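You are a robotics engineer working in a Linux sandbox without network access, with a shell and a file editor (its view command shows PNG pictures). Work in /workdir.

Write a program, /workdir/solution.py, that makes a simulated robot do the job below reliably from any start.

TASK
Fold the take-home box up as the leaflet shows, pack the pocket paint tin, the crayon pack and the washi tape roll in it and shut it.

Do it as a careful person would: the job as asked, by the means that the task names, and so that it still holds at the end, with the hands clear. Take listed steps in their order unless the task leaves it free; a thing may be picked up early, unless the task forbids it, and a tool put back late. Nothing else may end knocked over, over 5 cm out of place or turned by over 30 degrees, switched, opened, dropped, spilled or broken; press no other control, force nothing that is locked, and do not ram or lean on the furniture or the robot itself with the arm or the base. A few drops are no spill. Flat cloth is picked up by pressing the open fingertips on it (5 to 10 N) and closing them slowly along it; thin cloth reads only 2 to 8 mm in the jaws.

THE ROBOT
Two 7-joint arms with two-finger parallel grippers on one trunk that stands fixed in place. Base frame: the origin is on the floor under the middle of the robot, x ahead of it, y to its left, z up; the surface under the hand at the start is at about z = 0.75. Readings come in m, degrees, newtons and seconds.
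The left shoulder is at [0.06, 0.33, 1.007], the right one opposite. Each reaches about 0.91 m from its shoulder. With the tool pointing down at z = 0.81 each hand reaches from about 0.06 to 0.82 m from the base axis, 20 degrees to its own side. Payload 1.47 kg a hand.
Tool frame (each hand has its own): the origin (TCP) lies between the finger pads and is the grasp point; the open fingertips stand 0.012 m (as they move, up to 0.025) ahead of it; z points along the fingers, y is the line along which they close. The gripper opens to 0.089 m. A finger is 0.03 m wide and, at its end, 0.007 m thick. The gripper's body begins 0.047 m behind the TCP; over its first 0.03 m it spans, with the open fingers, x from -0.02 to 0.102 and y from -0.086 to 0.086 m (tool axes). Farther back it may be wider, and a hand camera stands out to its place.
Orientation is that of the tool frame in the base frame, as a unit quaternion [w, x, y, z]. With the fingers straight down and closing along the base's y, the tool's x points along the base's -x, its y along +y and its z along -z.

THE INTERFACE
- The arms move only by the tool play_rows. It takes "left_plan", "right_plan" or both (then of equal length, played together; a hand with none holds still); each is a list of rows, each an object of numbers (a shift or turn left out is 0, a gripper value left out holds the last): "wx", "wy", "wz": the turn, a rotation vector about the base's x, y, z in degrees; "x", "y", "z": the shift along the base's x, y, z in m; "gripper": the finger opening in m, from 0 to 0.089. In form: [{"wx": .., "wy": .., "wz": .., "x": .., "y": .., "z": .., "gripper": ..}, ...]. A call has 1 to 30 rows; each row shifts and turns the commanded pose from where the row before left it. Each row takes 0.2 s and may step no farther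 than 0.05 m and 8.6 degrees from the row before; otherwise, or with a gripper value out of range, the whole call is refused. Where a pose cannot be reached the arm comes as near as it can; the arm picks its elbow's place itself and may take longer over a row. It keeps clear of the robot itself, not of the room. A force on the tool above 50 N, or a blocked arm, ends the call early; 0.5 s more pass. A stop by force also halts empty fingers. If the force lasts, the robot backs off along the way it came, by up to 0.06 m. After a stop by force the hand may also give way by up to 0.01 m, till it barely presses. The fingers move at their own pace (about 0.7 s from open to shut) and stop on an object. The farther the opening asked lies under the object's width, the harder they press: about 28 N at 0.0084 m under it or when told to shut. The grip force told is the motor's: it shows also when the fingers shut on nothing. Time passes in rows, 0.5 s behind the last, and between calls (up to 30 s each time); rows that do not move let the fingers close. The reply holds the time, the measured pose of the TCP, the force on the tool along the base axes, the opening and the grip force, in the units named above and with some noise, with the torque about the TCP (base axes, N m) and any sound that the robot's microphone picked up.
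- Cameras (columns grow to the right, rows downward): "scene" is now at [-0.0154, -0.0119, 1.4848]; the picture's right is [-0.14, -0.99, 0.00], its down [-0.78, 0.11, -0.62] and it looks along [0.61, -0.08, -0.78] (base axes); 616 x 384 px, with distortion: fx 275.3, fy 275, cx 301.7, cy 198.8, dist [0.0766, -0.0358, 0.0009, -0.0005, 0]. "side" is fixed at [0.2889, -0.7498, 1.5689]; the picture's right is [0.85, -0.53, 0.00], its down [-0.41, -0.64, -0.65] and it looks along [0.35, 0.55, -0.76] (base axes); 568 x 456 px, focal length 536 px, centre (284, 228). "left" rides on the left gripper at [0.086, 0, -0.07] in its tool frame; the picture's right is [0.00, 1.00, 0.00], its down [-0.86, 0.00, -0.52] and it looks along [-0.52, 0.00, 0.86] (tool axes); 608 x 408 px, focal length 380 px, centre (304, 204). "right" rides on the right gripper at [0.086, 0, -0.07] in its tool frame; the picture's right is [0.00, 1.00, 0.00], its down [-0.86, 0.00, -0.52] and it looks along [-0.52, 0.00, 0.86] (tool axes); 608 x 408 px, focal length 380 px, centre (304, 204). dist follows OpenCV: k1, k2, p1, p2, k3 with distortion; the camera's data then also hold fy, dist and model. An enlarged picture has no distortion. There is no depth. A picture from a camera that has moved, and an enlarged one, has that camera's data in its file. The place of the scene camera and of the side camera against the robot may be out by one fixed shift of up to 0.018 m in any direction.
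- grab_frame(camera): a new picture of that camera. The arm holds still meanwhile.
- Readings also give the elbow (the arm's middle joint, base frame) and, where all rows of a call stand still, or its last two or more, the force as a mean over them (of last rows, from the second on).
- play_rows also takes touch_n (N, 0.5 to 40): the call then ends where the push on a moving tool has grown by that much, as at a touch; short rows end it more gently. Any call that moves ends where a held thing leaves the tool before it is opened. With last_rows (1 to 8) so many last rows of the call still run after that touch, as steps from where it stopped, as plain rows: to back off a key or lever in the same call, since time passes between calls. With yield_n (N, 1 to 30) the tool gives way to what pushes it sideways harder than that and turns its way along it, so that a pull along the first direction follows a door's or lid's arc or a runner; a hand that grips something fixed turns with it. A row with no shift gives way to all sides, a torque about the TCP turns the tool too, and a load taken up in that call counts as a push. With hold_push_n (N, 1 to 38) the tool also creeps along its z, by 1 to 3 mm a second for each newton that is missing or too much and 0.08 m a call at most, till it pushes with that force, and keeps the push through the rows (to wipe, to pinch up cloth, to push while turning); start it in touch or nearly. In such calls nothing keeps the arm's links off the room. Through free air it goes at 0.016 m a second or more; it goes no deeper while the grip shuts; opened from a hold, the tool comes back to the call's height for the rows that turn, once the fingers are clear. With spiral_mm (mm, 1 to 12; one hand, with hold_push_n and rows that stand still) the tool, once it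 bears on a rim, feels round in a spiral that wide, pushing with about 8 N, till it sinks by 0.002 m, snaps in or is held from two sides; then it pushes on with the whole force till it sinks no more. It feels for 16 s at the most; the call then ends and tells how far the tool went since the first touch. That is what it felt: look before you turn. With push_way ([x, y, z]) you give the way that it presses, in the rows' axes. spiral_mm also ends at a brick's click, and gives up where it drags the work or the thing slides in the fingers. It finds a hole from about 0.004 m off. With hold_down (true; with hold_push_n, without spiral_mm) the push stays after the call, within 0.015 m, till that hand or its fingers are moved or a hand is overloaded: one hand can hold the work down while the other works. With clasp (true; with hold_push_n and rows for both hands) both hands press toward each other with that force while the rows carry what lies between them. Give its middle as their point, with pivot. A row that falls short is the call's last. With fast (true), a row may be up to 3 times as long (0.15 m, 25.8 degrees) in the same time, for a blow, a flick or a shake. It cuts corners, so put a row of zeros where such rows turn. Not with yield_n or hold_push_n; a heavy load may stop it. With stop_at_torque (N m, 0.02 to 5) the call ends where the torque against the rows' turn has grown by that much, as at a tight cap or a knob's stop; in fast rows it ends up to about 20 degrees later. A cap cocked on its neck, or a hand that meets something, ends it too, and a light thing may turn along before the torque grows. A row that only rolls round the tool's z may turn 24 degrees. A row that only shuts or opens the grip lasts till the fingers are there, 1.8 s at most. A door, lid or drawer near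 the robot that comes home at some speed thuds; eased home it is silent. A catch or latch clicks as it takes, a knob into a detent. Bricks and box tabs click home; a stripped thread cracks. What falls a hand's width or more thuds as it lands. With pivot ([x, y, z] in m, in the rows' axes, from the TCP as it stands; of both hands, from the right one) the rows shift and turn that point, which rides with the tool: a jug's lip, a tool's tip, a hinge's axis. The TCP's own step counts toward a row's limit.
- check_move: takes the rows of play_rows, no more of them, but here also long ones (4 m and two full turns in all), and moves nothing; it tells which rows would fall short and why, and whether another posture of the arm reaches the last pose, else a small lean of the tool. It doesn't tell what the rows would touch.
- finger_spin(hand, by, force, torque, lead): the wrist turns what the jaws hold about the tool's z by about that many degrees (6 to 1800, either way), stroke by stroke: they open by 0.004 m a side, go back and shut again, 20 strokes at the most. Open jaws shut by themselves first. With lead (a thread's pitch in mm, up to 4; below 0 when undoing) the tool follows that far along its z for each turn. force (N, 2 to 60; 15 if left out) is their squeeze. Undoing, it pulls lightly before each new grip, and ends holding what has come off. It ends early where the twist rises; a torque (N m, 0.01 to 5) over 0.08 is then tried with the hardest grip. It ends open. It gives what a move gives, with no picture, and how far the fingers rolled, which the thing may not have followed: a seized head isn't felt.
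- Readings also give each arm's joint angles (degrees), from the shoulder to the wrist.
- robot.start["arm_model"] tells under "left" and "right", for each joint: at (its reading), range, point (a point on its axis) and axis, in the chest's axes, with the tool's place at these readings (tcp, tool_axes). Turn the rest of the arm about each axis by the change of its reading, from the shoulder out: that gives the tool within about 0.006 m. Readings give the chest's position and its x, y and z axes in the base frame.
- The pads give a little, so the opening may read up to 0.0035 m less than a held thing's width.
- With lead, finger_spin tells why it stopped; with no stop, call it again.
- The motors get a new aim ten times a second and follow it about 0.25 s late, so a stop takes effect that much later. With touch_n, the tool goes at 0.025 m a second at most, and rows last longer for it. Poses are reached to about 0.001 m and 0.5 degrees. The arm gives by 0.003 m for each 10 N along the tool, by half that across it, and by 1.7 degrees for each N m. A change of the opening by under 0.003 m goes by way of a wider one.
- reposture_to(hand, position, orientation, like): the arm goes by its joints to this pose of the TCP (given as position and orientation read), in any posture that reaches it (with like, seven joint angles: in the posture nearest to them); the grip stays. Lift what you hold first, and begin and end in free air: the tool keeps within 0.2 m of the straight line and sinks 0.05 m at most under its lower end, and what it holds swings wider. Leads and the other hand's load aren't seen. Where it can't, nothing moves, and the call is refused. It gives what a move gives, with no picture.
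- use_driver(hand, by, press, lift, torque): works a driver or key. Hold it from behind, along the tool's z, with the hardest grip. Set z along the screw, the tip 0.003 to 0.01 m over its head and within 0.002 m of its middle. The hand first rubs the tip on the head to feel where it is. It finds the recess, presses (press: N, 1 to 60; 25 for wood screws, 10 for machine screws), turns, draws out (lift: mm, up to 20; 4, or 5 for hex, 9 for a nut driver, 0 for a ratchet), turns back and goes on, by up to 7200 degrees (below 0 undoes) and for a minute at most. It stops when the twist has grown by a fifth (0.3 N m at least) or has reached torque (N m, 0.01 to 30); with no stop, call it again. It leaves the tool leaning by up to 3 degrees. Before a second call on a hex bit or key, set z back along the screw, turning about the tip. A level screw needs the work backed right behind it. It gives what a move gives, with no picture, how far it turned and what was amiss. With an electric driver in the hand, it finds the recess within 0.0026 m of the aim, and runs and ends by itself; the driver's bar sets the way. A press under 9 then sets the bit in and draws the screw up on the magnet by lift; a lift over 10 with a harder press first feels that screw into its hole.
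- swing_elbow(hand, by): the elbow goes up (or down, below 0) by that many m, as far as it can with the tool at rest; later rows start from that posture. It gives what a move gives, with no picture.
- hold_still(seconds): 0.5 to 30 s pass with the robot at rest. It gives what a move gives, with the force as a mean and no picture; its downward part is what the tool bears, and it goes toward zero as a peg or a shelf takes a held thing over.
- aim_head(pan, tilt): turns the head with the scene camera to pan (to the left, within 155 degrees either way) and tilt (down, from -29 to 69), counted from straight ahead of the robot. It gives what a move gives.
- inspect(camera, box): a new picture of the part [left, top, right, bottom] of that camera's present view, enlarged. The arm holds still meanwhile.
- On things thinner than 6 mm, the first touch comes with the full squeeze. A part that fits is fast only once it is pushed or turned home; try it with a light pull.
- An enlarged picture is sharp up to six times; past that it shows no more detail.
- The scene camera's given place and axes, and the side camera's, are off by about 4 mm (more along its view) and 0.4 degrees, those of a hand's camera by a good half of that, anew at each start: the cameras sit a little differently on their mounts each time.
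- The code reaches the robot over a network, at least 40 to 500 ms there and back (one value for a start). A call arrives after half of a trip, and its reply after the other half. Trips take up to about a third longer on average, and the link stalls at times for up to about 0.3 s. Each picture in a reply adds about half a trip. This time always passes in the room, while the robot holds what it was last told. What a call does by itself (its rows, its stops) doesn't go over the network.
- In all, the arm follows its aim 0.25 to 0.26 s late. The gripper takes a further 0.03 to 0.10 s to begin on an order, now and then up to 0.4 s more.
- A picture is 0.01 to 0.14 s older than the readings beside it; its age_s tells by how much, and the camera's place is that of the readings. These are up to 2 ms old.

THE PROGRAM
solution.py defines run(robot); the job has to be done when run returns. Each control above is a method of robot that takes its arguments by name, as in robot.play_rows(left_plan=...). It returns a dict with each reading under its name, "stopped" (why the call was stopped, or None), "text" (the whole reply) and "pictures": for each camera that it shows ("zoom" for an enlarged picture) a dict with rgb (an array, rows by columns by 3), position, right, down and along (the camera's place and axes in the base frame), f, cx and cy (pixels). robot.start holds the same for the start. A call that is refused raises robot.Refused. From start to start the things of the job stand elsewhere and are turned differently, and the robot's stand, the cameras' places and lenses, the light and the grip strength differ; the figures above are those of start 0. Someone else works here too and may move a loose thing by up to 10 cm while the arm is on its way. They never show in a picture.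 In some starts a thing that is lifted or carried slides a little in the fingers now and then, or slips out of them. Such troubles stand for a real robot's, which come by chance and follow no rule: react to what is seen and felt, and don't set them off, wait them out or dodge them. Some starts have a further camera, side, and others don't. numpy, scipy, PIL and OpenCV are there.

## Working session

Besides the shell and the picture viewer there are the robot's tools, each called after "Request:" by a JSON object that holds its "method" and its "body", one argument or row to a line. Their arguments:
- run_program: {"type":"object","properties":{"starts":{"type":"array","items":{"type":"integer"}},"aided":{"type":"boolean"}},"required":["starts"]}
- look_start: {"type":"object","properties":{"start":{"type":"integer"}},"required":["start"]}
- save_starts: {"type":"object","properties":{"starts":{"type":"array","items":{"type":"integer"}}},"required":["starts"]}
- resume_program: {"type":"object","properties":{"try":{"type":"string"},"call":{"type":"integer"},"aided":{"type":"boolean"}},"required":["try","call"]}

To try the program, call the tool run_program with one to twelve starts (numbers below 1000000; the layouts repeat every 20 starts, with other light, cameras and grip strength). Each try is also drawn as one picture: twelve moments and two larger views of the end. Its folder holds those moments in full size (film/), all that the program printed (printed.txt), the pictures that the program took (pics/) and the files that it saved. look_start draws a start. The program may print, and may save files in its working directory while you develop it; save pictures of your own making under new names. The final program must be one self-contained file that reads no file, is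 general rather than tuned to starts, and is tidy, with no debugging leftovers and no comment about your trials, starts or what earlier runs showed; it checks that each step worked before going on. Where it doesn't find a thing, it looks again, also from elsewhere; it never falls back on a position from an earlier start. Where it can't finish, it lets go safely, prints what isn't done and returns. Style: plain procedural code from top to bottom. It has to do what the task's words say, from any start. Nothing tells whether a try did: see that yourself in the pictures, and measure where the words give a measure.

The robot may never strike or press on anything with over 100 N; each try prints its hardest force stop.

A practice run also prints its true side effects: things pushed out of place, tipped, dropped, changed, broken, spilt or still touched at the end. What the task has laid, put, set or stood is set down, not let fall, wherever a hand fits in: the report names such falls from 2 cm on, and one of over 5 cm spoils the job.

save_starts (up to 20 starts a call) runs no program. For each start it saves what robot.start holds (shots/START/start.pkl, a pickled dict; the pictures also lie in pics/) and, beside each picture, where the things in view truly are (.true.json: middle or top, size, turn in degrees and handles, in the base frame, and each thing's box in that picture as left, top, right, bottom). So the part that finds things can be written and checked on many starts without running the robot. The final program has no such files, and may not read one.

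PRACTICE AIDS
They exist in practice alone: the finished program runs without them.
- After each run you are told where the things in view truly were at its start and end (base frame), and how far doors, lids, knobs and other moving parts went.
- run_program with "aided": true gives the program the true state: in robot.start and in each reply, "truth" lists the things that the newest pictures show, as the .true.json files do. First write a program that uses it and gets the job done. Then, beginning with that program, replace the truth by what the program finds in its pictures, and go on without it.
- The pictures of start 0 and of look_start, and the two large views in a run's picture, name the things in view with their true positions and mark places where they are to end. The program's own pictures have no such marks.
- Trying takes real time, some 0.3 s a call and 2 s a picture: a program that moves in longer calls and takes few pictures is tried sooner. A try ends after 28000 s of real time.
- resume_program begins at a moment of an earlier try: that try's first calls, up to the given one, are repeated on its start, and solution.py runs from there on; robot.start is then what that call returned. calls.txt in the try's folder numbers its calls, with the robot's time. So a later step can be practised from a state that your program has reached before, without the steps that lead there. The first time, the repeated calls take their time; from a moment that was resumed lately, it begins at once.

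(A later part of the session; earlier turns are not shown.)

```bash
    move('left', [front_arc(angle, lean, 44) for angle, lean in ((15, 35), (30, 35), (45, 35), (60, 30), (75, 20))]
         + [front_pose(95, 42, 15)], step=6)
    move('left', [front_pose(150, 45, 35)], step=12)
    look([front_shape(a, b, b) for a in range(30, 70, 8) for b in range(10, 60, 8)])
    move('left', [front_pose(140, 66, 45, 36)], step=20)
    move('left', [front_arc(angle, lean, 69, 36) for angle, lean in ((66, 50), (76, 50), (86, 50), (96, 46))], step=6)
    move('left', [front_pose(60, 67, 42, 36), front_span(54, 60, 39), front_span(52, 50, 33), front_span(57, 37, 28)],
         step=4)
    move('left', [front_pose(50, 28, 5, 40), front_pose(48, 16, 0, 41), front_pose(53, 7, 0, 36)], step=4)
    for gap in (28, 20, 12, 4):
        move('left', [front_pose(88 - gap, 5.5, 0, gap)], step=3)
    move('left', [front_pose(83, 5.5, 0)], step=3)
    grip('left', 0)
    print('foot pinch', opening('left'), force('left'))
    move('left', [front_pose(72, 5.5, 0, 22)], step=5)
    move('left', [front_pose(72, 80, 0, 22), front_pose(83, 80, 0), front_pose(83, 64, 0)])
    move('left', [front_pose(83, 50, 0)], touch_n=4)
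    for newtons in (22, 30):
        print('seat', re.findall('heard.*', press('left', newtons)['text']), tips_now('left'))
    stow('left')
    model.update(front_shape(90, 92, 87))
    model.update({f'{SIDE[s]} {part}': 90 for s in SIDE for part in ('side', 'front ear')})
    look()


EOF
cat > src/g_lid.py <<'EOF'
# ---------------------------------------------------------------- folding the lid and shutting it

def lid_point(back, lid, along, off=0.0):
    """The (y, z) of a spot along the lid and off its inner face, for these angles of back wall and lid."""
    slope = back + lid
    return (-86.6 - 52.8 * cos(back) - along * cos(slope) + off * sin(slope),
            1.5 + 52.8 * sin(back) + along * sin(slope) + off * cos(slope))


def slanted(y, z, dip, gap=0.0):
    """The right hand pointing at the box from behind, dipping by an angle, its lower fingertip at (y, z)."""
    return tips((0, y + gap / 2 * sin(dip), z + gap / 2 * cos(dip)), rx(90 - dip) @ rz(180) @ DOWN, gap)


def lid_slope(along=130):
    """The angle at which the lid stands open, as seen from the foot of the back wall."""
    y, z = lid_point(model['back wall'], model['lid'], along)
    return np.degrees(np.arctan2(z - 1.5, -86.6 - y))


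def look_at_lid():
    look([{'back wall': slope * 0.7, 'lid': slope * 0.3} for slope in range(0, 70, 3)])


def hold_for_lid():
    stow('right')
    hold('left', -20, rx(-20) @ rz(270) @ DOWN, 30, gap=58)
    brace('left', 30)
    look_at_lid()


def prise_lid():
    """Lift the flap's end by friction, so that a finger fits under it."""
    length = 260.4

    def edge(out, height):
        return edge_pose(-90, (0, -1), (0, -86.6), out, height)

    def arc(angle):
        radius = length - 4.5 - angle / 10
        return edge(radius * cos(angle), radius * sin(angle) + 0.3)

    reach_edge('right', -90, (0, -1), (0, -86.6), length)
    move('right', [edge(length + 9, 0.3), arc(0)], step=4)
    move('right', [arc(angle) for angle in (1, 2, 4, 6)], step=3)
    move('right', [arc(angle) for angle in range(10, 36, 5)], step=8)
    move('right', [edge(length + 25, 130), slanted(-420, 110, 45, 75)], step=20)


def raise_back():
    """Scoop the lid up, take it by the flap and swing it upright, which creases the foot of the back wall."""
    def at(slope, dip, gap, radius=236):
        return slanted(*lid_point(slope, 0, radius - 52.8, -2), dip, gap)

    hold_for_lid()
    if lid_slope(205) < 3:
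        prise_lid()
        look([{'lid': angle} for angle in range(0, 20, 2)])
        if lid_slope(205) < 3:
            raise RuntimeError('the lid did not come up')
    else:
        approach('right', [slanted(-420, 110, 45, 75)])
    move('right', [slanted(-410, 6, 45, 75)])
    move('right', [slanted(-325, 6, 45, 75), *(at(slope, 45, 75) for slope in (10, 20, 30, 40))], step=20)
    move('right', [at(40, 45, gap) for gap in (55, 35, 15, 4)])
    grip('right', 0)
    if opening('right') < 1.5:
        raise RuntimeError('the flap is not in the fingers')
    move('right', [at(40, 43, 0, 249)], step=4)
    move('right', [at(slope, slope + 1, 0, 251) for slope in (50, 60, 70, 80, 87, 92, 80, 65, 50, 38)], step=20)
    grip('right', 40)
    move('right', [shifted('right', -aim['right'][1][:, 2] * 70)])
    stow('right')
    look_at_lid()
    if lid_slope() < 22:
        raise RuntimeError('the back wall fell flat again')


def wing_pose(s, slope, along, out, up, pitch, splay, gap, edge=0.0):
    """The right hand at a wing: its tips along the lid, out from the wing's crease and up from the lid's face.

    The jaws close at right angles to a wing that stands at pitch; the fingers point down the crease, splayed."""
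    down_crease, face = np.array([0, cos(slope), -sin(slope)]), np.array([0, sin(slope), cos(slope)])
    across = cos(pitch) * np.array([s, 0, 0]) + sin(pitch) * face
    z = cos(splay) * down_crease - sin(splay) * across
    x = s * (sin(splay) * down_crease + cos(splay) * across)
    point = np.array([s * (77 + out), -86.6, 1.5]) - along * down_crease + up * face
    return tips(point, np.stack([x, np.cross(z, x), z], 1), gap, -s * edge)


def fold_wing(s):
    """Twist a wing up between the fingers, then pinch it nearly flat onto the lid so that it rests square."""
    name = f'{SIDE[s]} wing'
    hold_for_lid()
    rest = lid_slope()

    def fork(angle, splay, gap, slope=rest, along=161, radius=22, up=0):
        return wing_pose(s, slope, along, radius * cos(angle), radius * sin(angle) + up, angle, splay, gap)

    def jaws(out, up, pitch, splay, gap, slope=rest, along=160):
        return wing_pose(s, slope, along, out - gap / 2 * sin(pitch), up + gap / 2 * cos(pitch), pitch, splay, gap, 15)

    if model[name] < 55:
        start = model[name]
        approach('right', [fork(start, 12, 70, along=240, radius=32, up=90), fork(start, 12, 70, along=230, radius=32),
                           fork(start, 15, 70)])
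        move('right', [fork(start, 15, 5)])
        grip('right', 5)
        move('right', [fork(angle, min(45, 15 + angle / 3), 5, min(50, rest + angle / 2.5))
                       for angle in (15, 30, 45, 60, 75, 90, 105, 118, 130) if angle > start], step=10, swing=5)
        move('right', [fork(110, 45, 5, 45), fork(90, 45, 5, 40), fork(72, 40, 5)], swing=6)
        move('right', [fork(72, 40, 30)])
        move('right', [fork(72, 40, 30, along=210, radius=80), jaws(35, 20, 20, 10, 38, along=200)])
        look([{name: angle} for angle in (67, *range(0, 60, 10))])
        if model[name] < 55:
            raise RuntimeError(f'the {name} did not come up')
    else:
        approach('right', [jaws(35, 110, 20, 10, 38, along=200), jaws(35, 20, 20, 10, 38, along=200)])
    lifted = rest + 15
    move('right', [jaws(30, -30, -25, 10, 38, along=170), jaws(-3, -25, -25, 10, 38)])
    move('right', [jaws(-3, -2, -25, 12, 38), jaws(-3, -2, -25, 15, 38, lifted)], step=15)
    move('right', [jaws(-12, -2, -5, 22, 35, lifted), jaws(-36, -2, 0, 30, 35, lifted)], step=5, swing=4)
    move('right', [jaws(-36, -2, 0, 30, 12, lifted)], step=3)
    grip('right', 12)
    print('wing pinch', opening('right'), link['now']['right_gripper_force'])
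    move('right', [jaws(-36, -2, 0, 30, gap, lifted) for gap in (30, 50, 70)])
    move('right', [jaws(-36, -2, 0, 30, 70, rest + 3), jaws(12, -6, 0, 20, 70, along=170),
                   jaws(15, -6, 0, 15, 70, along=260)], step=20)
    stow('right')
    look([{name: angle} for angle in (92, *range(50, 85, 5))])
    if model[name] < 83:
        raise RuntimeError(f'the {name} does not stand square')


def fold_flap():
    """Twist the flap in, but only so far that it stays springy: its push on the front wall keeps the lid shut."""
    hold_for_lid()
    rest, start = lid_slope(163), model['flap']
    lead = model['back wall'] + model['lid'] - rest

    def fork(slope, angle, gap=5, twist=5, radius=22):
        y, z = lid_point(slope, 0, 163.1)
        dip = slope + angle
        return slanted(y - radius * cos(dip) - gap / 2 * sin(dip), z + radius * sin(dip) - gap / 2 * cos(dip),
                       dip + twist, gap)

    start += lead
    approach('right', [fork(rest, start, 70, 0, 90), fork(rest, start, 70, 0)])
    move('right', [fork(rest, start, 5, 0)])
    grip('right', 5)
    move('right', [fork(slope, angle) for slope, angle in ((rest, start + 15), (32, 60), (27, 80), (22, 100), (20, 112))],
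         step=12)
    move('right', [fork(25, 90, twist=0), fork(rest, 62, twist=0)])
    move('right', [fork(rest, 62, 30, 0), fork(rest, 62, 30, 0, 100), slanted(-330, 270, 80, 30)])
    stow('right')
    look([{'flap': angle} for angle in range(0, 81, 5)])
    if model['flap'] < 40:
        raise RuntimeError('the flap did not stay bent')


def shut_lid():
    """Push the lid over while the left hand stops the box, tuck the flap in behind the front wall, press it home."""
    def corner(slope):
        y, z = lid_point(slope, 0, 165)
        return slanted(y - 8, z - 30, 80)

    def clamp(ajar, gap=80, least_dip=40):
        """One finger on the lid, which is ajar by an angle, and the other behind the back wall."""
        y, z = lid_point(88, 92 - ajar, 70, -2)
        dip = max(least_dip, np.degrees(np.arcsin(np.clip((y + 89.5) / gap, -1, 1)))) if gap > 70 else least_dip
        return slanted(y - gap * sin(dip), z - gap * cos(dip), dip, gap)

    def pusher(y, z, lean=0):
        return tips((0, y, z), rx(-lean) @ rz(270) @ DOWN, 80, -15)

    for hand in aim:
        stow(hand)
    look_at_lid()
    approach('left', [pusher(125, 120, 35), pusher(113, 43, 35), pusher(89, 43, 35)])
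    first = min(lid_slope(163) - 5, 80)
    approach('right', [slanted(-330, 260, 80), slanted(-330, corner(first)[0][2] - TABLE - 30, 80), corner(first)])
    move('right', [corner(slope) for slope in np.linspace(first, 90, 7)], step=15)
    move('right', [slanted(*lid_point(84, 16, 125, -5), 65), clamp(70, 0, 50),
                   *(clamp(66, gap, 42) for gap in (20, 40, 60, 80))], step=12)
    move('right', [clamp(ajar) for ajar in (60, 52, 45, 38, 30, 22)], step=8)
    model.update({'back wall': 90, 'lid': 67})
    look()
    move('left', [pusher(110, 60, 25), pusher(118, 74)], step=15)
    move('left', [pusher(102, 72), pusher(92, 65), pusher(82, 60), pusher(72, 59)], step=4)
    move('right', [clamp(ajar) for ajar in (17, 12, 9)], step=3)
    move('left', [pusher(95, 62), pusher(95, 110), pusher(35, 110), pusher(35, 85)], step=20)
    move('left', [pusher(35, 56)], step=4, touch_n=12)
    rise('left', 120)
    move('right', [shifted('right', -aim['right'][1][:, 2] * 100)], step=20)
    for hand in aim:
        stow(hand)
    look([{'back wall': 88, 'lid': angle, 'flap': 87} for angle in range(92, 30, -4)])
    if model['back wall'] + model['lid'] < 174:
        raise RuntimeError('the lid did not stay shut')


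EOF
cat > src/z_run.py <<'EOF'
# ---------------------------------------------------------------- the job

STEPS = [
    ('find the blank', find_blank, ()),
    ('make room', make_room, ()),
    ('fold the near side', fold_side, (-1,)),
    ('slide the box within reach', slide_box, ()),
    ('fold the far side', fold_side, (1,)),
    ('fold the back ears', fold_ears, (-1,)),
    ('fold the front ears', fold_ears, (1,)),
    ('fold and lock the front wall', fold_front, ()),
    ('raise the back wall', raise_back, ()),
    ('fold the near wing', fold_wing, (-1,)),
    ('fold the far wing', fold_wing, (1,)),
    ('fold the flap', fold_flap, ()),
    ('pack the items', pack, ()),
    ('shut the lid', shut_lid, ()),
]


def let_go():
    """Open whatever the fingers hold and take both hands clear."""
    for hand in aim:
        for _ in range(3):
            try:
                if link['now'][hand + '_gripper_force'] > 3 and opening(hand) > 1.5 and force(hand)[2] < 8:
                    grip(hand, min(opening(hand) + 20, 89))
                stow(hand)
                break
            except (RuntimeError, link['robot'].Refused) as trouble:
                print(f'Clearing the {hand} hand: {trouble}.')


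def run(robot):
    link.update(robot=robot, now=robot.start)
    aim.update({hand: pose(hand) for hand in SHOULDER})
    model.update({name: 0.0 for name in PANELS}, x=500.0, y=-100.0, yaw=0.0)
    model.update({(camera, i): 0.0 for camera in ('scene', 'right') for i in range(6)})
    for number, (title, step, arguments) in enumerate(STEPS):
        for _ in range(4):
            try:
                step(*arguments)
                break
            except (RuntimeError, robot.Refused) as trouble:
                print(f'Could not {title}: {trouble}.')
                let_go()
        else:
            print('Not done: ' + ', '.join(title for title, _, _ in STEPS[number:]) + '.')
            return
    print('The box is folded, packed and shut.')
EOF
cat > dev/harness.py <<'EOF'


# ======== dev harness
import pickle,base64,traceback
np.set_printoptions(precision=1,suppress=True,linewidth=200)
DEV=dict(n=0,truth={},last=[])
_call,_look,_run=call,look,run
SH={'front wall':'A','wall top':'B','inner wall':'C','far side':'sF','near side':'sN','far front ear':'efF','near front ear':'efN','far back ear':'ebF','near back ear':'ebN','back wall':'bk','lid':'lid','far wing':'wF','near wing':'wN','flap':'fl'}
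def tname(k): return 'take-home box '+k.replace('far ','left ').replace('near ','right ').replace('wing','lid wing').replace('flap','lid flap')
def call(control,**a):
    DEV['n']+=1
    r=_call(control,**a)
    if r.get('truth'): DEV['last']={t['name']:t for t in r['truth']}
    if r.get('stopped') and 'as much as was asked' not in r['stopped'] and 'held thing' not in r['stopped']: print('  STOP',DEV['n'],r['stopped'][:110])
    for l in r['text'].split('\n'):
        if 'out of reach' in l or 'leant' in l or 'thud' in l: print('  >>',DEV['n'],l[:160])
    return r
DEV['prev']={}
def look(*a,**k):
    try: _look(*a,**k)
    finally:
        T=DEV['last']; out=f"  L{DEV['n']} ({model['x']:.0f},{model['y']:.0f},{model['yaw']:.1f})"
        if T and 'take-home box' in T:
            fr=panel_frames(model); A=[];B=[]
            for k in ['base',*SH]:
                t=T.get(tname(k) if k!='base' else 'take-home box')
                if t and (k=='base' or k in('far side','near side','back wall','front wall','lid')):
                    st={**model,**{q:T[tname(q)]['now'] for q in SH if tname(q) in T}}; R,s_=panel_frames(st)[k]
                    o=np.array(PANELS[k][3]); A.append(to_box(R@[*(o.max(0)+o.min(0))/2,0]+s_)[:2]); B.append(to_box(np.array(t['centre'])*1000)[:2])
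            A=np.array(A);B=np.array(B); a=A-A.mean(0); b=B-B.mean(0)
            y=np.degrees(np.arctan2((a[:,0]*b[:,1]-a[:,1]*b[:,0]).sum(),(a*b).sum()+1e-9)); e=B.mean(0)-rz(y)[:2,:2]@A.mean(0)
            out+=f" e({-e[0]:.1f},{-e[1]:.1f},{-y:.1f})"
        for k,v in SH.items():
            t=T.get(tname(k)) if T else None; cur=(model[k],t['now'] if t else None); old=DEV['prev'].get(k,(0,0))
            if abs(cur[0]-old[0])>2 or (t and abs(cur[1]-(old[1] or 0))>2):
                out+=f" {v}={cur[0]:.0f}"+(f"/{cur[1]:.0f}" if t else ''); DEV['prev'][k]=cur
        print(out)
def wrap(i,title,step):
    def f(*a):
        keep={k:v for k,v in link.items() if k in('work',)}
        pickle.dump(dict(model=dict(model),link=keep,n=DEV['n']),open(f'state{i}_{DEV["n"]}.pkl','wb'))
        print(f"#{i} {title} @{DEV['n']} t={link['now']['t']:.0f}")
        DEV['tries']=DEV.get('tries',0)+1 if DEV.get('step')==i else 0; DEV['step']=i
        if DEV['tries']>OPT.get('retries',3): raise SystemExit
        step(*a)
        if i==1: print('  work',link['work'])
    return f
def run(robot):
    global STEPS
    STEPS=[(t,wrap(i,t,s),a) for i,(t,s,a) in enumerate(STEPS)][OPT.get('first',0):OPT.get('last',99)+1]
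    if 'state' in OPT:
        st=pickle.loads(base64.b64decode(OPT['state'])); DEV['n']=st['n']
        def restore():
            if 'left_position' not in link['now']: call('hold_still',seconds=0.5)
            model.update(st['model']); link.update(st['link']); link['scene']=photo('scene'); link['table']=find_table(link['scene'])
        STEPS.insert(0,('restore',restore,()))
        if 'left_position' not in robot.start:
            r=robot.hold_still(seconds=0.5); DEV['n']+=1; robot.start={**robot.start,**r}
        if 'arm_model' not in robot.start: robot.start['arm_model']=pickle.loads(base64.b64decode(OPT['arm']))
    try: _run(robot)
    except SystemExit: print('dev stop')
EOF
cat > dev/build.py <<'EOF'
import sys,glob,base64,pickle
# usage: build.py final | dev [first=..] [last=..] [retries=..] [from=TRY]
src=''.join(open(f).read() for f in sorted(glob.glob('src/*.py')))
if sys.argv[1]=='dev':
    o=dict(a.split('=') for a in sys.argv[2:]); opt={k:int(v) for k,v in o.items() if k in('first','last','retries')}
    if 'from' in o:
        fs=glob.glob(f"runs/{o['from']}/**/state{opt['first']}_*.pkl",recursive=True); fs.sort(key=lambda f:int(f[:-4].split('_')[-1])); f=fs[int(o.get('k',0))]
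        opt['state']=base64.b64encode(open(f,'rb').read()).decode(); print('resume',o['from'],'call',f[:-4].split('_')[-1])
        opt['arm']=base64.b64encode(pickle.dumps(pickle.load(open('shots/%d/start.pkl'%(int(o['from'].split('start')[1])%20),'rb'))['arm_model'])).decode()
    src+=open('dev/harness.py').read()+f'OPT={opt!r}\n'
    if 'extra' in o: src+=open(o['extra']).read()
open('solution.py','w').write(src); compile(src,'s','exec')
EOF
cat > dev/o4.py <<'EOF'
exec(open('dev/off.py').read())
N={'paint tin':'pocket paint tin','crayon pack':'crayon pack','tape roll':'washi tape roll'}
ims=[]
for n in range(20):
    P=pickle.load(open(f'shots/{n}/start.pkl','rb'))['pictures']; reset(); T=truth(n)
    sh=sort_colours(P['scene'],'scene'); model.update(zip(('x','y','yaw'),truepose(T)))
    fit_model([sh],{('scene',i):15. if i<3 else .4 for i in range(6)},(8,6,4,3,3)); link['table']=find_table(sh)
    photo=lambda c: sh; locate=lambda k: np.array([*(1000*np.array(T[N[k]]['centre'][:2])),T[N[k]]['yaw']]); stow=lambda h:0
    moves=[]
    def transfer(name,places,goal,floor): moves.append((name,places[name],goal)); return goal
    t0=time.time()
    try: make_room()
    except RuntimeError as e: print(e)
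    w=link['work']; print(n,box_pose().round(),w.round(),[m[0][:4] for m in moves],round(time.time()-t0,1))
    im=from_above(sh,sh['rgb']).copy()
    def poly(p,c): cv2.polylines(im,[np.round((np.array(p)[:,:2]-GRID[0,0])[:,::-1]/CELL).astype(np.int32)],True,c,1)
    for p in corners({**model,'x':w[0],'y':w[1],'yaw':w[2]})[::2]: poly(p,(255,0,0))
    for k,a,b in moves: poly(item_outline(k,b),(0,255,0)); poly([a,b],(255,255,255))
    im=im[::-1,::-1][50:320,70:420].copy(); cv2.putText(im,str(n),(3,20),0,0.7,(255,0,0),2); ims.append(im)
Image.fromarray(np.vstack([np.hstack(ims[i*4:i*4+4]) for i in range(5)])).save('pics/m.png')
EOF
python dev/o4.py
```

```text
Traceback (most recent call last):
  File "/workdir/dev/o4.py", line 12, in <module>
    try: make_room()
         ~~~~~~~~~^^
  File "src/d_survey.py", line 111, in make_room
    link['work'] = choose_work_pose(clearance, places)
                   ~~~~~~~~~~~~~~~~^^^^^^^^^^^^^^^^^^^
  File "src/d_survey.py", line 96, in choose_work_pose
    cost += (np.maximum(80 - at_cells(clearance, placed(far_edge, poses)).min(1), 0) / 3) ** 2
                             ~~~~~~~~^^^^^^^^^^^^^^^^^^^^^^^^^^^^^^^^^^^^
  File "src/c_see.py", line 165, in at_cells
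    return sample(image, ((points[..., :2] - GRID[0, 0]) / CELL)[..., ::-1].reshape(-1, 1, 2)).reshape(points.shape[:-1])
           ~~~~~~^^^^^^^^^^^^^^^^^^^^^^^^^^^^^^^^^^^^^^^^^^^^^^^^^^^^^^^^^^^^^^^^^^^^^^^^^^^^^
  File "src/c_see.py", line 19, in sample
    return cv2.remap(image, pixels[..., 0], pixels[..., 1], cv2.INTER_LINEAR)
           ~~~~~~~~~^^^^^^^^^^^^^^^^^^^^^^^^^^^^^^^^^^^^^^^^^^^^^^^^^^^^^^^^^
cv2.error: OpenCV(4.12.0) /io/opencv/modules/imgproc/src/imgwarp.cpp:1713: error: (-215:Assertion failed) dst.cols < SHRT_MAX && dst.rows < SHRT_MAX && src.cols < SHRT_MAX && src.rows < SHRT_MAX in function 'remap'
```

View /workdir/pics/m.png

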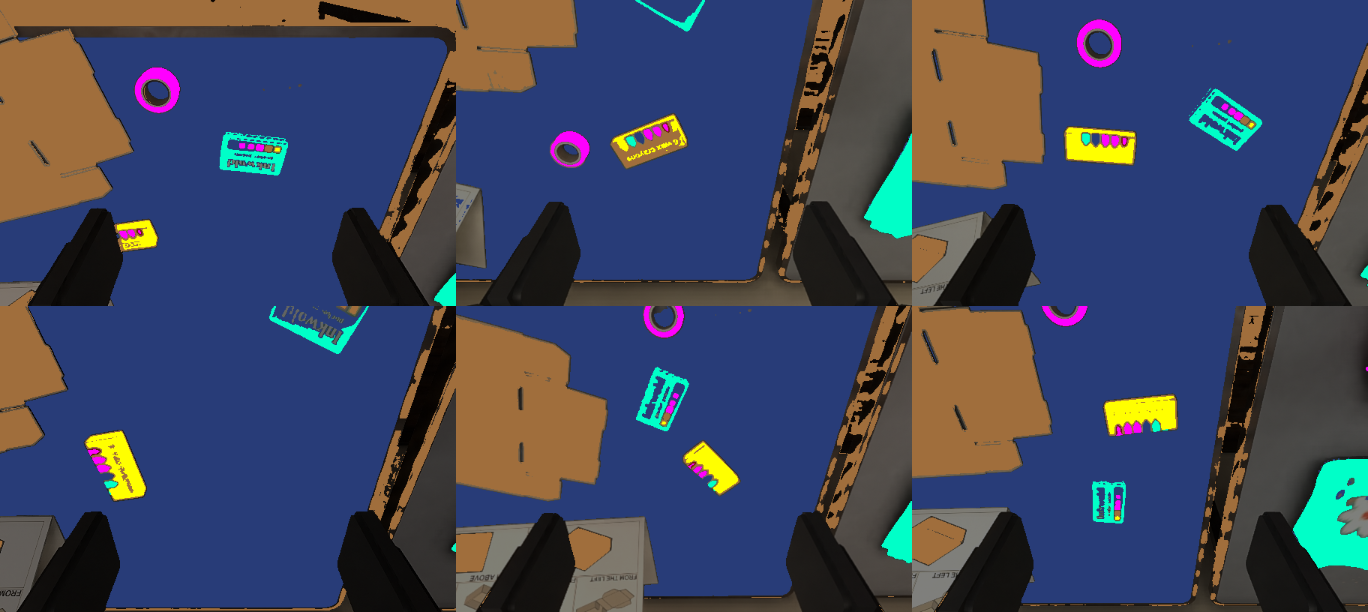

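```bash
cd /workdir; ls; ls src dev runs | head -120; wc -l src/*.py
```

```text
dev
pics
runs
shots
solution.py
src
start0
dev:
build.py
col.py
e1.py
e2.py
e3.py
e4.py
e5.py
e6.py
e7.py
e8.py
fitc.py
harness.py
ik.py
lib0.py
lib1.py
mont.py
o1.py
o2.py
o3.py
o4.py
off.py
rect.py
s1.py
s2.py
s3.py
s4.py
s5.py
s6.py
s7.py
t.py
top.py

runs:
002_start0
003_start3
004_start5
005_start18
006_start18
007_start18
008_start18
009_start18
010_start18
011_start18
012_start18
013_start18
014_start18
015_start7
016_start7
017_start13
018_start7
019_start17
020_start17
021_start17
022_start17
023_start17
023_start7
024_start17
025_start17
026_start17
027_start17
028_start17
029_start17
030_start17
031_start17
032_start17
033_start17
034_start17
035_start17
036_start17
037_start17
038_start17
039_start17
040_start17
041_start17
042_start17
043_start17
044_start17
045_start17
046_start17
047_start17
048_start17
049_start17
050_start17
051_start17
052_start20
052_start21
052_start26
052_start31

src:
a_head.py
b_motion.py
c_see.py
d_survey.py
e_items.py
f_fold.py
g_lid.py
z_run.py
  104 src/a_head.py
  178 src/b_motion.py
  230 src/c_see.py
  134 src/d_survey.py
  103 src/e_items.py
  198 src/f_fold.py
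  201 src/g_lid.py
   50 src/z_run.py
 1198 total
```

```bash
cd /workdir; cat src/a_head.py src/b_motion.py
```

```text
"""Fold the take-home box, pack the paint tin, the crayons and the tape roll in it, and shut it.

Lengths are in mm and angles in degrees. Box coordinates start on the table under the middle of
the box's base: x points away from the robot, y toward the front wall, z up. Creased card springs
back by nearly half, so every crease is bent well past the angle at which it is to rest.
"""
import re

import cv2
import numpy as np
from scipy.spatial.transform import Rotation

TABLE = 750.0
DOWN = np.diag([-1.0, 1.0, -1.0])
SHOULDER = {'left': np.array([60.0, 330.0, 1007.0]), 'right': np.array([60.0, -330.0, 1007.0])}
STOW = {'left': np.array([330.0, 430.0, 1040.0]), 'right': np.array([330.0, -500.0, 1040.0])}
STOW_YAW = {'left': 140.0, 'right': -140.0}
JOINT_STIFFNESS = np.array([550.0, 780.0, 1200.0, 2000.0, 260.0, 220.0, 70.0])
SIDE = {-1: 'near', 1: 'far'}
END = {-1: 'back', 1: 'front'}


def both_halves(points):
    return points + [(-x, y) for x, y in reversed(points)]


# Each panel of the flat blank: the panel it hangs on, a point of its crease, the way it extends, its outline.
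PANELS = {
    'base': (None, (0, 0), (0, 1), both_halves([(81.4, -86.6), (81.4, 86.6)])),
    'front wall': ('base', (0, 86.6), (0, 1), both_halves([(83, 86.6), (83, 139.7)])),
    'wall top': ('front wall', (0, 139.7), (0, 1), both_halves([(79, 139.7), (79, 146.6)])),
    'inner wall': ('wall top', (0, 146.6), (0, 1),
                   both_halves([(79, 146.6), (76, 198), (62, 198), (61, 201), (29, 201), (28, 198)])),
    'back wall': ('base', (0, -86.6), (0, -1), both_halves([(81.4, -86.6), (81.4, -139.4)])),
    'lid': ('back wall', (0, -139.4), (0, -1), both_halves([(77, -139.4), (77, -302.5)])),
    'flap': ('lid', (0, -302.5), (0, -1), both_halves([(72, -302.5), (61, -347)])),
}
for s in SIDE:
    PANELS[f'{SIDE[s]} side'] = ('base', (s * 81.4, 0), (s, 0), [
        (s * x, y) for x, y in ((81.4, -83.3), (134.8, -83.3), (134.8, 83.3), (81.4, 83.3))])
    PANELS[f'{SIDE[s]} wing'] = ('lid', (s * 77, 0), (s, 0), [
        (s * x, y) for x, y in ((77, -146), (83, -147), (93, -153), (101, -162), (110, -176), (122, -195),
                                (122, -278), (77, -296))])
    for e in END:
        PANELS[f'{SIDE[s]} {END[e]} ear'] = (f'{SIDE[s]} side', (0, e * 83.3), (0, e), [
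            (s * x, e * y) for x, y in ((85, 83.3), (133, 83.3), (133, 123), (123, 143), (85, 143))])

# Each item: length, width, height, and its place in the box.
ITEMS = {
    'paint tin': (80, 50, 18, (-30, -32)),
    'crayon pack': (90, 42, 18, (32, -27)),
    'tape roll': (46, 46, 19, (-18, 42)),
}

link = {}   # the robot, its latest readings and a picture that gives the scene camera's view
aim = {}    # the commanded pose of each hand
model = {}  # the box's place, the angle of each crease and the mounting errors of the cameras


# ---------------------------------------------------------------- geometry

def sin(angle):
    return np.sin(np.radians(angle))


def cos(angle):
    return np.cos(np.radians(angle))


def turn(axis, angle):
    return Rotation.from_rotvec(np.array(axis, float) * angle, degrees=True).as_matrix()


def rx(angle):
    return turn((1, 0, 0), angle)


def ry(angle):
    return turn((0, 1, 0), angle)


def rz(angle):
    return turn((0, 0, 1), angle)


def from_box(point):
    return np.array([model['x'], model['y'], TABLE]) + np.asarray(point, float) @ rz(model['yaw']).T


def to_box(point):
    return (point - np.array([model['x'], model['y'], TABLE])) @ rz(model['yaw'])


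def panel_frames(state):
    """The turn and shift that take each panel's flat outline to its place in the base frame."""
    frames = {'base': (rz(state['yaw']), np.array([state['x'], state['y'], TABLE + 1.5]))}
    for name, (parent, crease, way, _) in PANELS.items():
        if parent:
            rotation, shift = frames[parent]
            fold, pivot = turn((way[1], -way[0], 0), state[name]), np.array([*crease, 0.0])
            frames[name] = (rotation @ fold, shift + rotation @ (pivot - fold @ pivot))
    return frames


# ---------------------------------------------------------------- moving the arms

def call(control, **arguments):
    reply = getattr(link['robot'], control)(**arguments)
    if 'left_position' in reply:
        link['now'] = reply
    return reply


def pose(hand):
    w, x, y, z = link['now'][hand + '_orientation']
    return np.array(link['now'][hand + '_position']) * 1000, Rotation.from_quat([x, y, z, w]).as_matrix()


def opening(hand):
    return link['now'][hand + '_grip_width'] * 1000


def force(hand):
    """The force on the tool in box axes."""
    return np.array(link['now'][hand + '_contact_force']) @ rz(model['yaw'])


def finger_length(gap):
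    """How far the fingertips stand ahead of the TCP at this opening."""
    return np.sqrt(55.0 ** 2 - (gap / 2 - 8.985) ** 2) - 30.04


def tips(point, rotation, gap=0.0, edge=0.0):
    """The waypoint that puts the fingertips at a point of the box; edge moves that spot along the tool's x."""
    rotation = rz(model['yaw']) @ rotation
    return from_box(point) - rotation @ [edge, 0, finger_length(gap)], rotation, gap


def tips_now(hand):
    position, rotation = pose(hand)
    return to_box(position + rotation[:, 2] * finger_length(opening(hand)))


def split(start, waypoints, step, swing):
    """Poses along straight lines through the waypoints, at most one step and one swing apart."""
    position, rotation = start
    poses = []
    for goal, goal_rotation, gap in waypoints:
        change = Rotation.from_matrix(goal_rotation @ rotation.T).as_rotvec(degrees=True)
        count = max(1, int(np.ceil(max(np.linalg.norm(goal - position) / step, np.linalg.norm(change) / swing))))
        poses += [(position + (goal - position) * i / count, turn(change, i / count) @ rotation, gap)
                  for i in range(1, count + 1)]
        position, rotation = goal, goal_rotation
    return poses


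def move(hand, waypoints, step=40, swing=8, **options):
    """Move through waypoints (position, rotation, opening). Tells 'done', 'touched' or 'lost' (a held thing)."""
    poses, outcome = split(aim[hand], waypoints, step, swing), 'done'
    while poses:
        poses = split(aim[hand], poses[:1], 45, 8.3) + poses[1:]
        position, rotation = aim[hand]
        rows = []
        for goal, goal_rotation, gap in poses[:30]:
            change = Rotation.from_matrix(goal_rotation @ rotation.T).as_rotvec(degrees=True)
            rows.append(dict(zip(('x', 'y', 'z', 'wx', 'wy', 'wz'), map(float, [*(goal - position) / 1000, *change]))))
            if gap is not None and gap != link.get(hand + ' gap'):
                rows[-1]['gripper'] = float(gap) / 1000
                link[hand + ' gap'] = gap
            position, rotation = goal, goal_rotation
        reply = call('play_rows', **{hand + '_plan': rows}, **options)
        stopped = reply['stopped'] or ''
        if not stopped and 'out of reach' not in reply['text']:
            aim[hand], poses = (position, rotation), poses[30:]
            continue
        link[hand + ' gap'] = None
        aim.update({name: pose(name) for name in aim})
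        if 'as much as was asked' in stopped:
            return 'touched'
        if 'held thing left' not in stopped:
            raise RuntimeError(f'the {hand} hand could not go on: {stopped or "out of reach"}')
        poses, outcome = poses[int(re.search(r'row (\d+)', stopped).group(1)) - 1:], 'lost'
    return outcome


def grip(hand, gap):
    call('play_rows', **{hand + '_plan': [{'gripper': gap / 1000}]})
    link[hand + ' gap'] = gap


def shifted(hand, shift, gap=None):
    """The waypoint that lies by a shift in base axes from the commanded pose."""
    return aim[hand][0] + shift, aim[hand][1], gap


def settle(hand):
    """Let the hand come to rest in free air and count further moves from where it truly is."""
    call('play_rows', **{hand + '_plan': [{'x': 0.0}] * 2})
    aim[hand] = pose(hand)


def rise(hand, height):
    """Raise the fingertips to this height over the table; this also ends a hold."""
    aim[hand] = pose(hand)
    if tips_now(hand)[2] < height - 5:
        move(hand, [shifted(hand, [0, 0, height - tips_now(hand)[2]])])
    settle(hand)


def halfway(hand, position):
    return np.array([*(position + STOW[hand])[:2] / 2, max(position[2], TABLE + 250)])


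def stow(hand):
    """Raise the hand, take it aside and give the arm a plain posture with the wrist in mid range."""
    rotation = rz(STOW_YAW[hand]) @ DOWN
    if np.linalg.norm(pose(hand)[0] - STOW[hand]) < 10:
        return
    rise(hand, 120)
    move(hand, [(halfway(hand, aim[hand][0]), aim[hand][1], None), (STOW[hand], rotation, None)], step=45)
    grip(hand, 0)
    offset = STOW[hand] - SHOULDER[hand]
    bearing = np.degrees(np.arctan2(offset[1], offset[0]))
    sense = -1 if hand == 'left' else 1
    x, y, z, w = Rotation.from_matrix(rotation).as_quat()
    call('reposture_to', hand=hand, position=(STOW[hand] / 1000).tolist(), orientation=[w, x, y, z],
         like=[sense * bearing, -35, 0, 130, 0, 85, sense * (bearing - STOW_YAW[hand]) - 180])
    aim[hand] = pose(hand)


def approach(hand, waypoints):
    """Come in from the stowed place, turning the tool on the first half of the way."""
    position, rotation, gap = waypoints[0]
    move(hand, [(halfway(hand, position), rotation, gap), *waypoints], step=45)


def press(hand, newtons, shift=(0, 0)):
    """Press straight down and keep pressing, with a small shift in box axes."""
    x, y, _ = rz(model['yaw']) @ [*shift, 0] / 3000
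    reply = call('play_rows', **{hand + '_plan': [{'x': float(x), 'y': float(y)}] * 3 + [{'x': 0.0}] * 2},
                 hold_push_n=newtons, push_way=[0, 0, -1], hold_down=True)
    aim[hand] = pose(hand)
    return reply


def brace(hand, newtons, sideways=(0, 0)):
    """Set the holding hand's push, and its sideways force against what the other hand is about to do."""
    for _ in range(3):
        miss = force(hand)[:2] - sideways
        if np.linalg.norm(miss) < 2.5 and abs(force(hand)[2] - newtons) < 4:
            break
        press(hand, newtons, np.clip(miss * 0.45, -6, 6))
    if force(hand)[2] < newtons / 2:
        raise RuntimeError(f'the {hand} hand does not hold the box down')


def hold(hand, y, rotation, newtons, gap=0.0):
    """Hold the box down by its base, unless the hand does so already."""
    if force(hand)[2] > 8 and np.linalg.norm(tips_now(hand)[:2] - [0, y]) < 20:
        return
    stow(hand)
    look()
    approach(hand, [tips((0, y, 120), rotation, gap), tips((0, y, 12 + gap / 15), rotation, gap)])
    if move(hand, [tips((0, y, -3), rotation, gap)], touch_n=3) != 'touched':
        raise RuntimeError('the base was not felt')
    press(hand, newtons)


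def compliance(hand):
    """How far the fingertips give way to a force in this posture, in mm per N along the box's axes."""
    arm = link['robot'].start['arm_model'][hand]
    points, axes = np.array(arm['point']), np.array(arm['axis'])
    tip = np.array(arm['tcp']) + 0.024 * np.array(arm['tool_axes'])[2]
    for j, angle in enumerate(link['now'][hand + '_joint angles']):
        rotation = turn(axes[j], angle - arm['at'][j])
        tip = points[j] + rotation @ (tip - points[j])
        points[j + 1:] = points[j] + (points[j + 1:] - points[j]) @ rotation.T
        axes[j + 1:] = axes[j + 1:] @ rotation.T
    levers = (np.cross(axes, tip - points) @ rz(model['yaw'])).T
    return levers / JOINT_STIFFNESS @ levers.T * 1000
```

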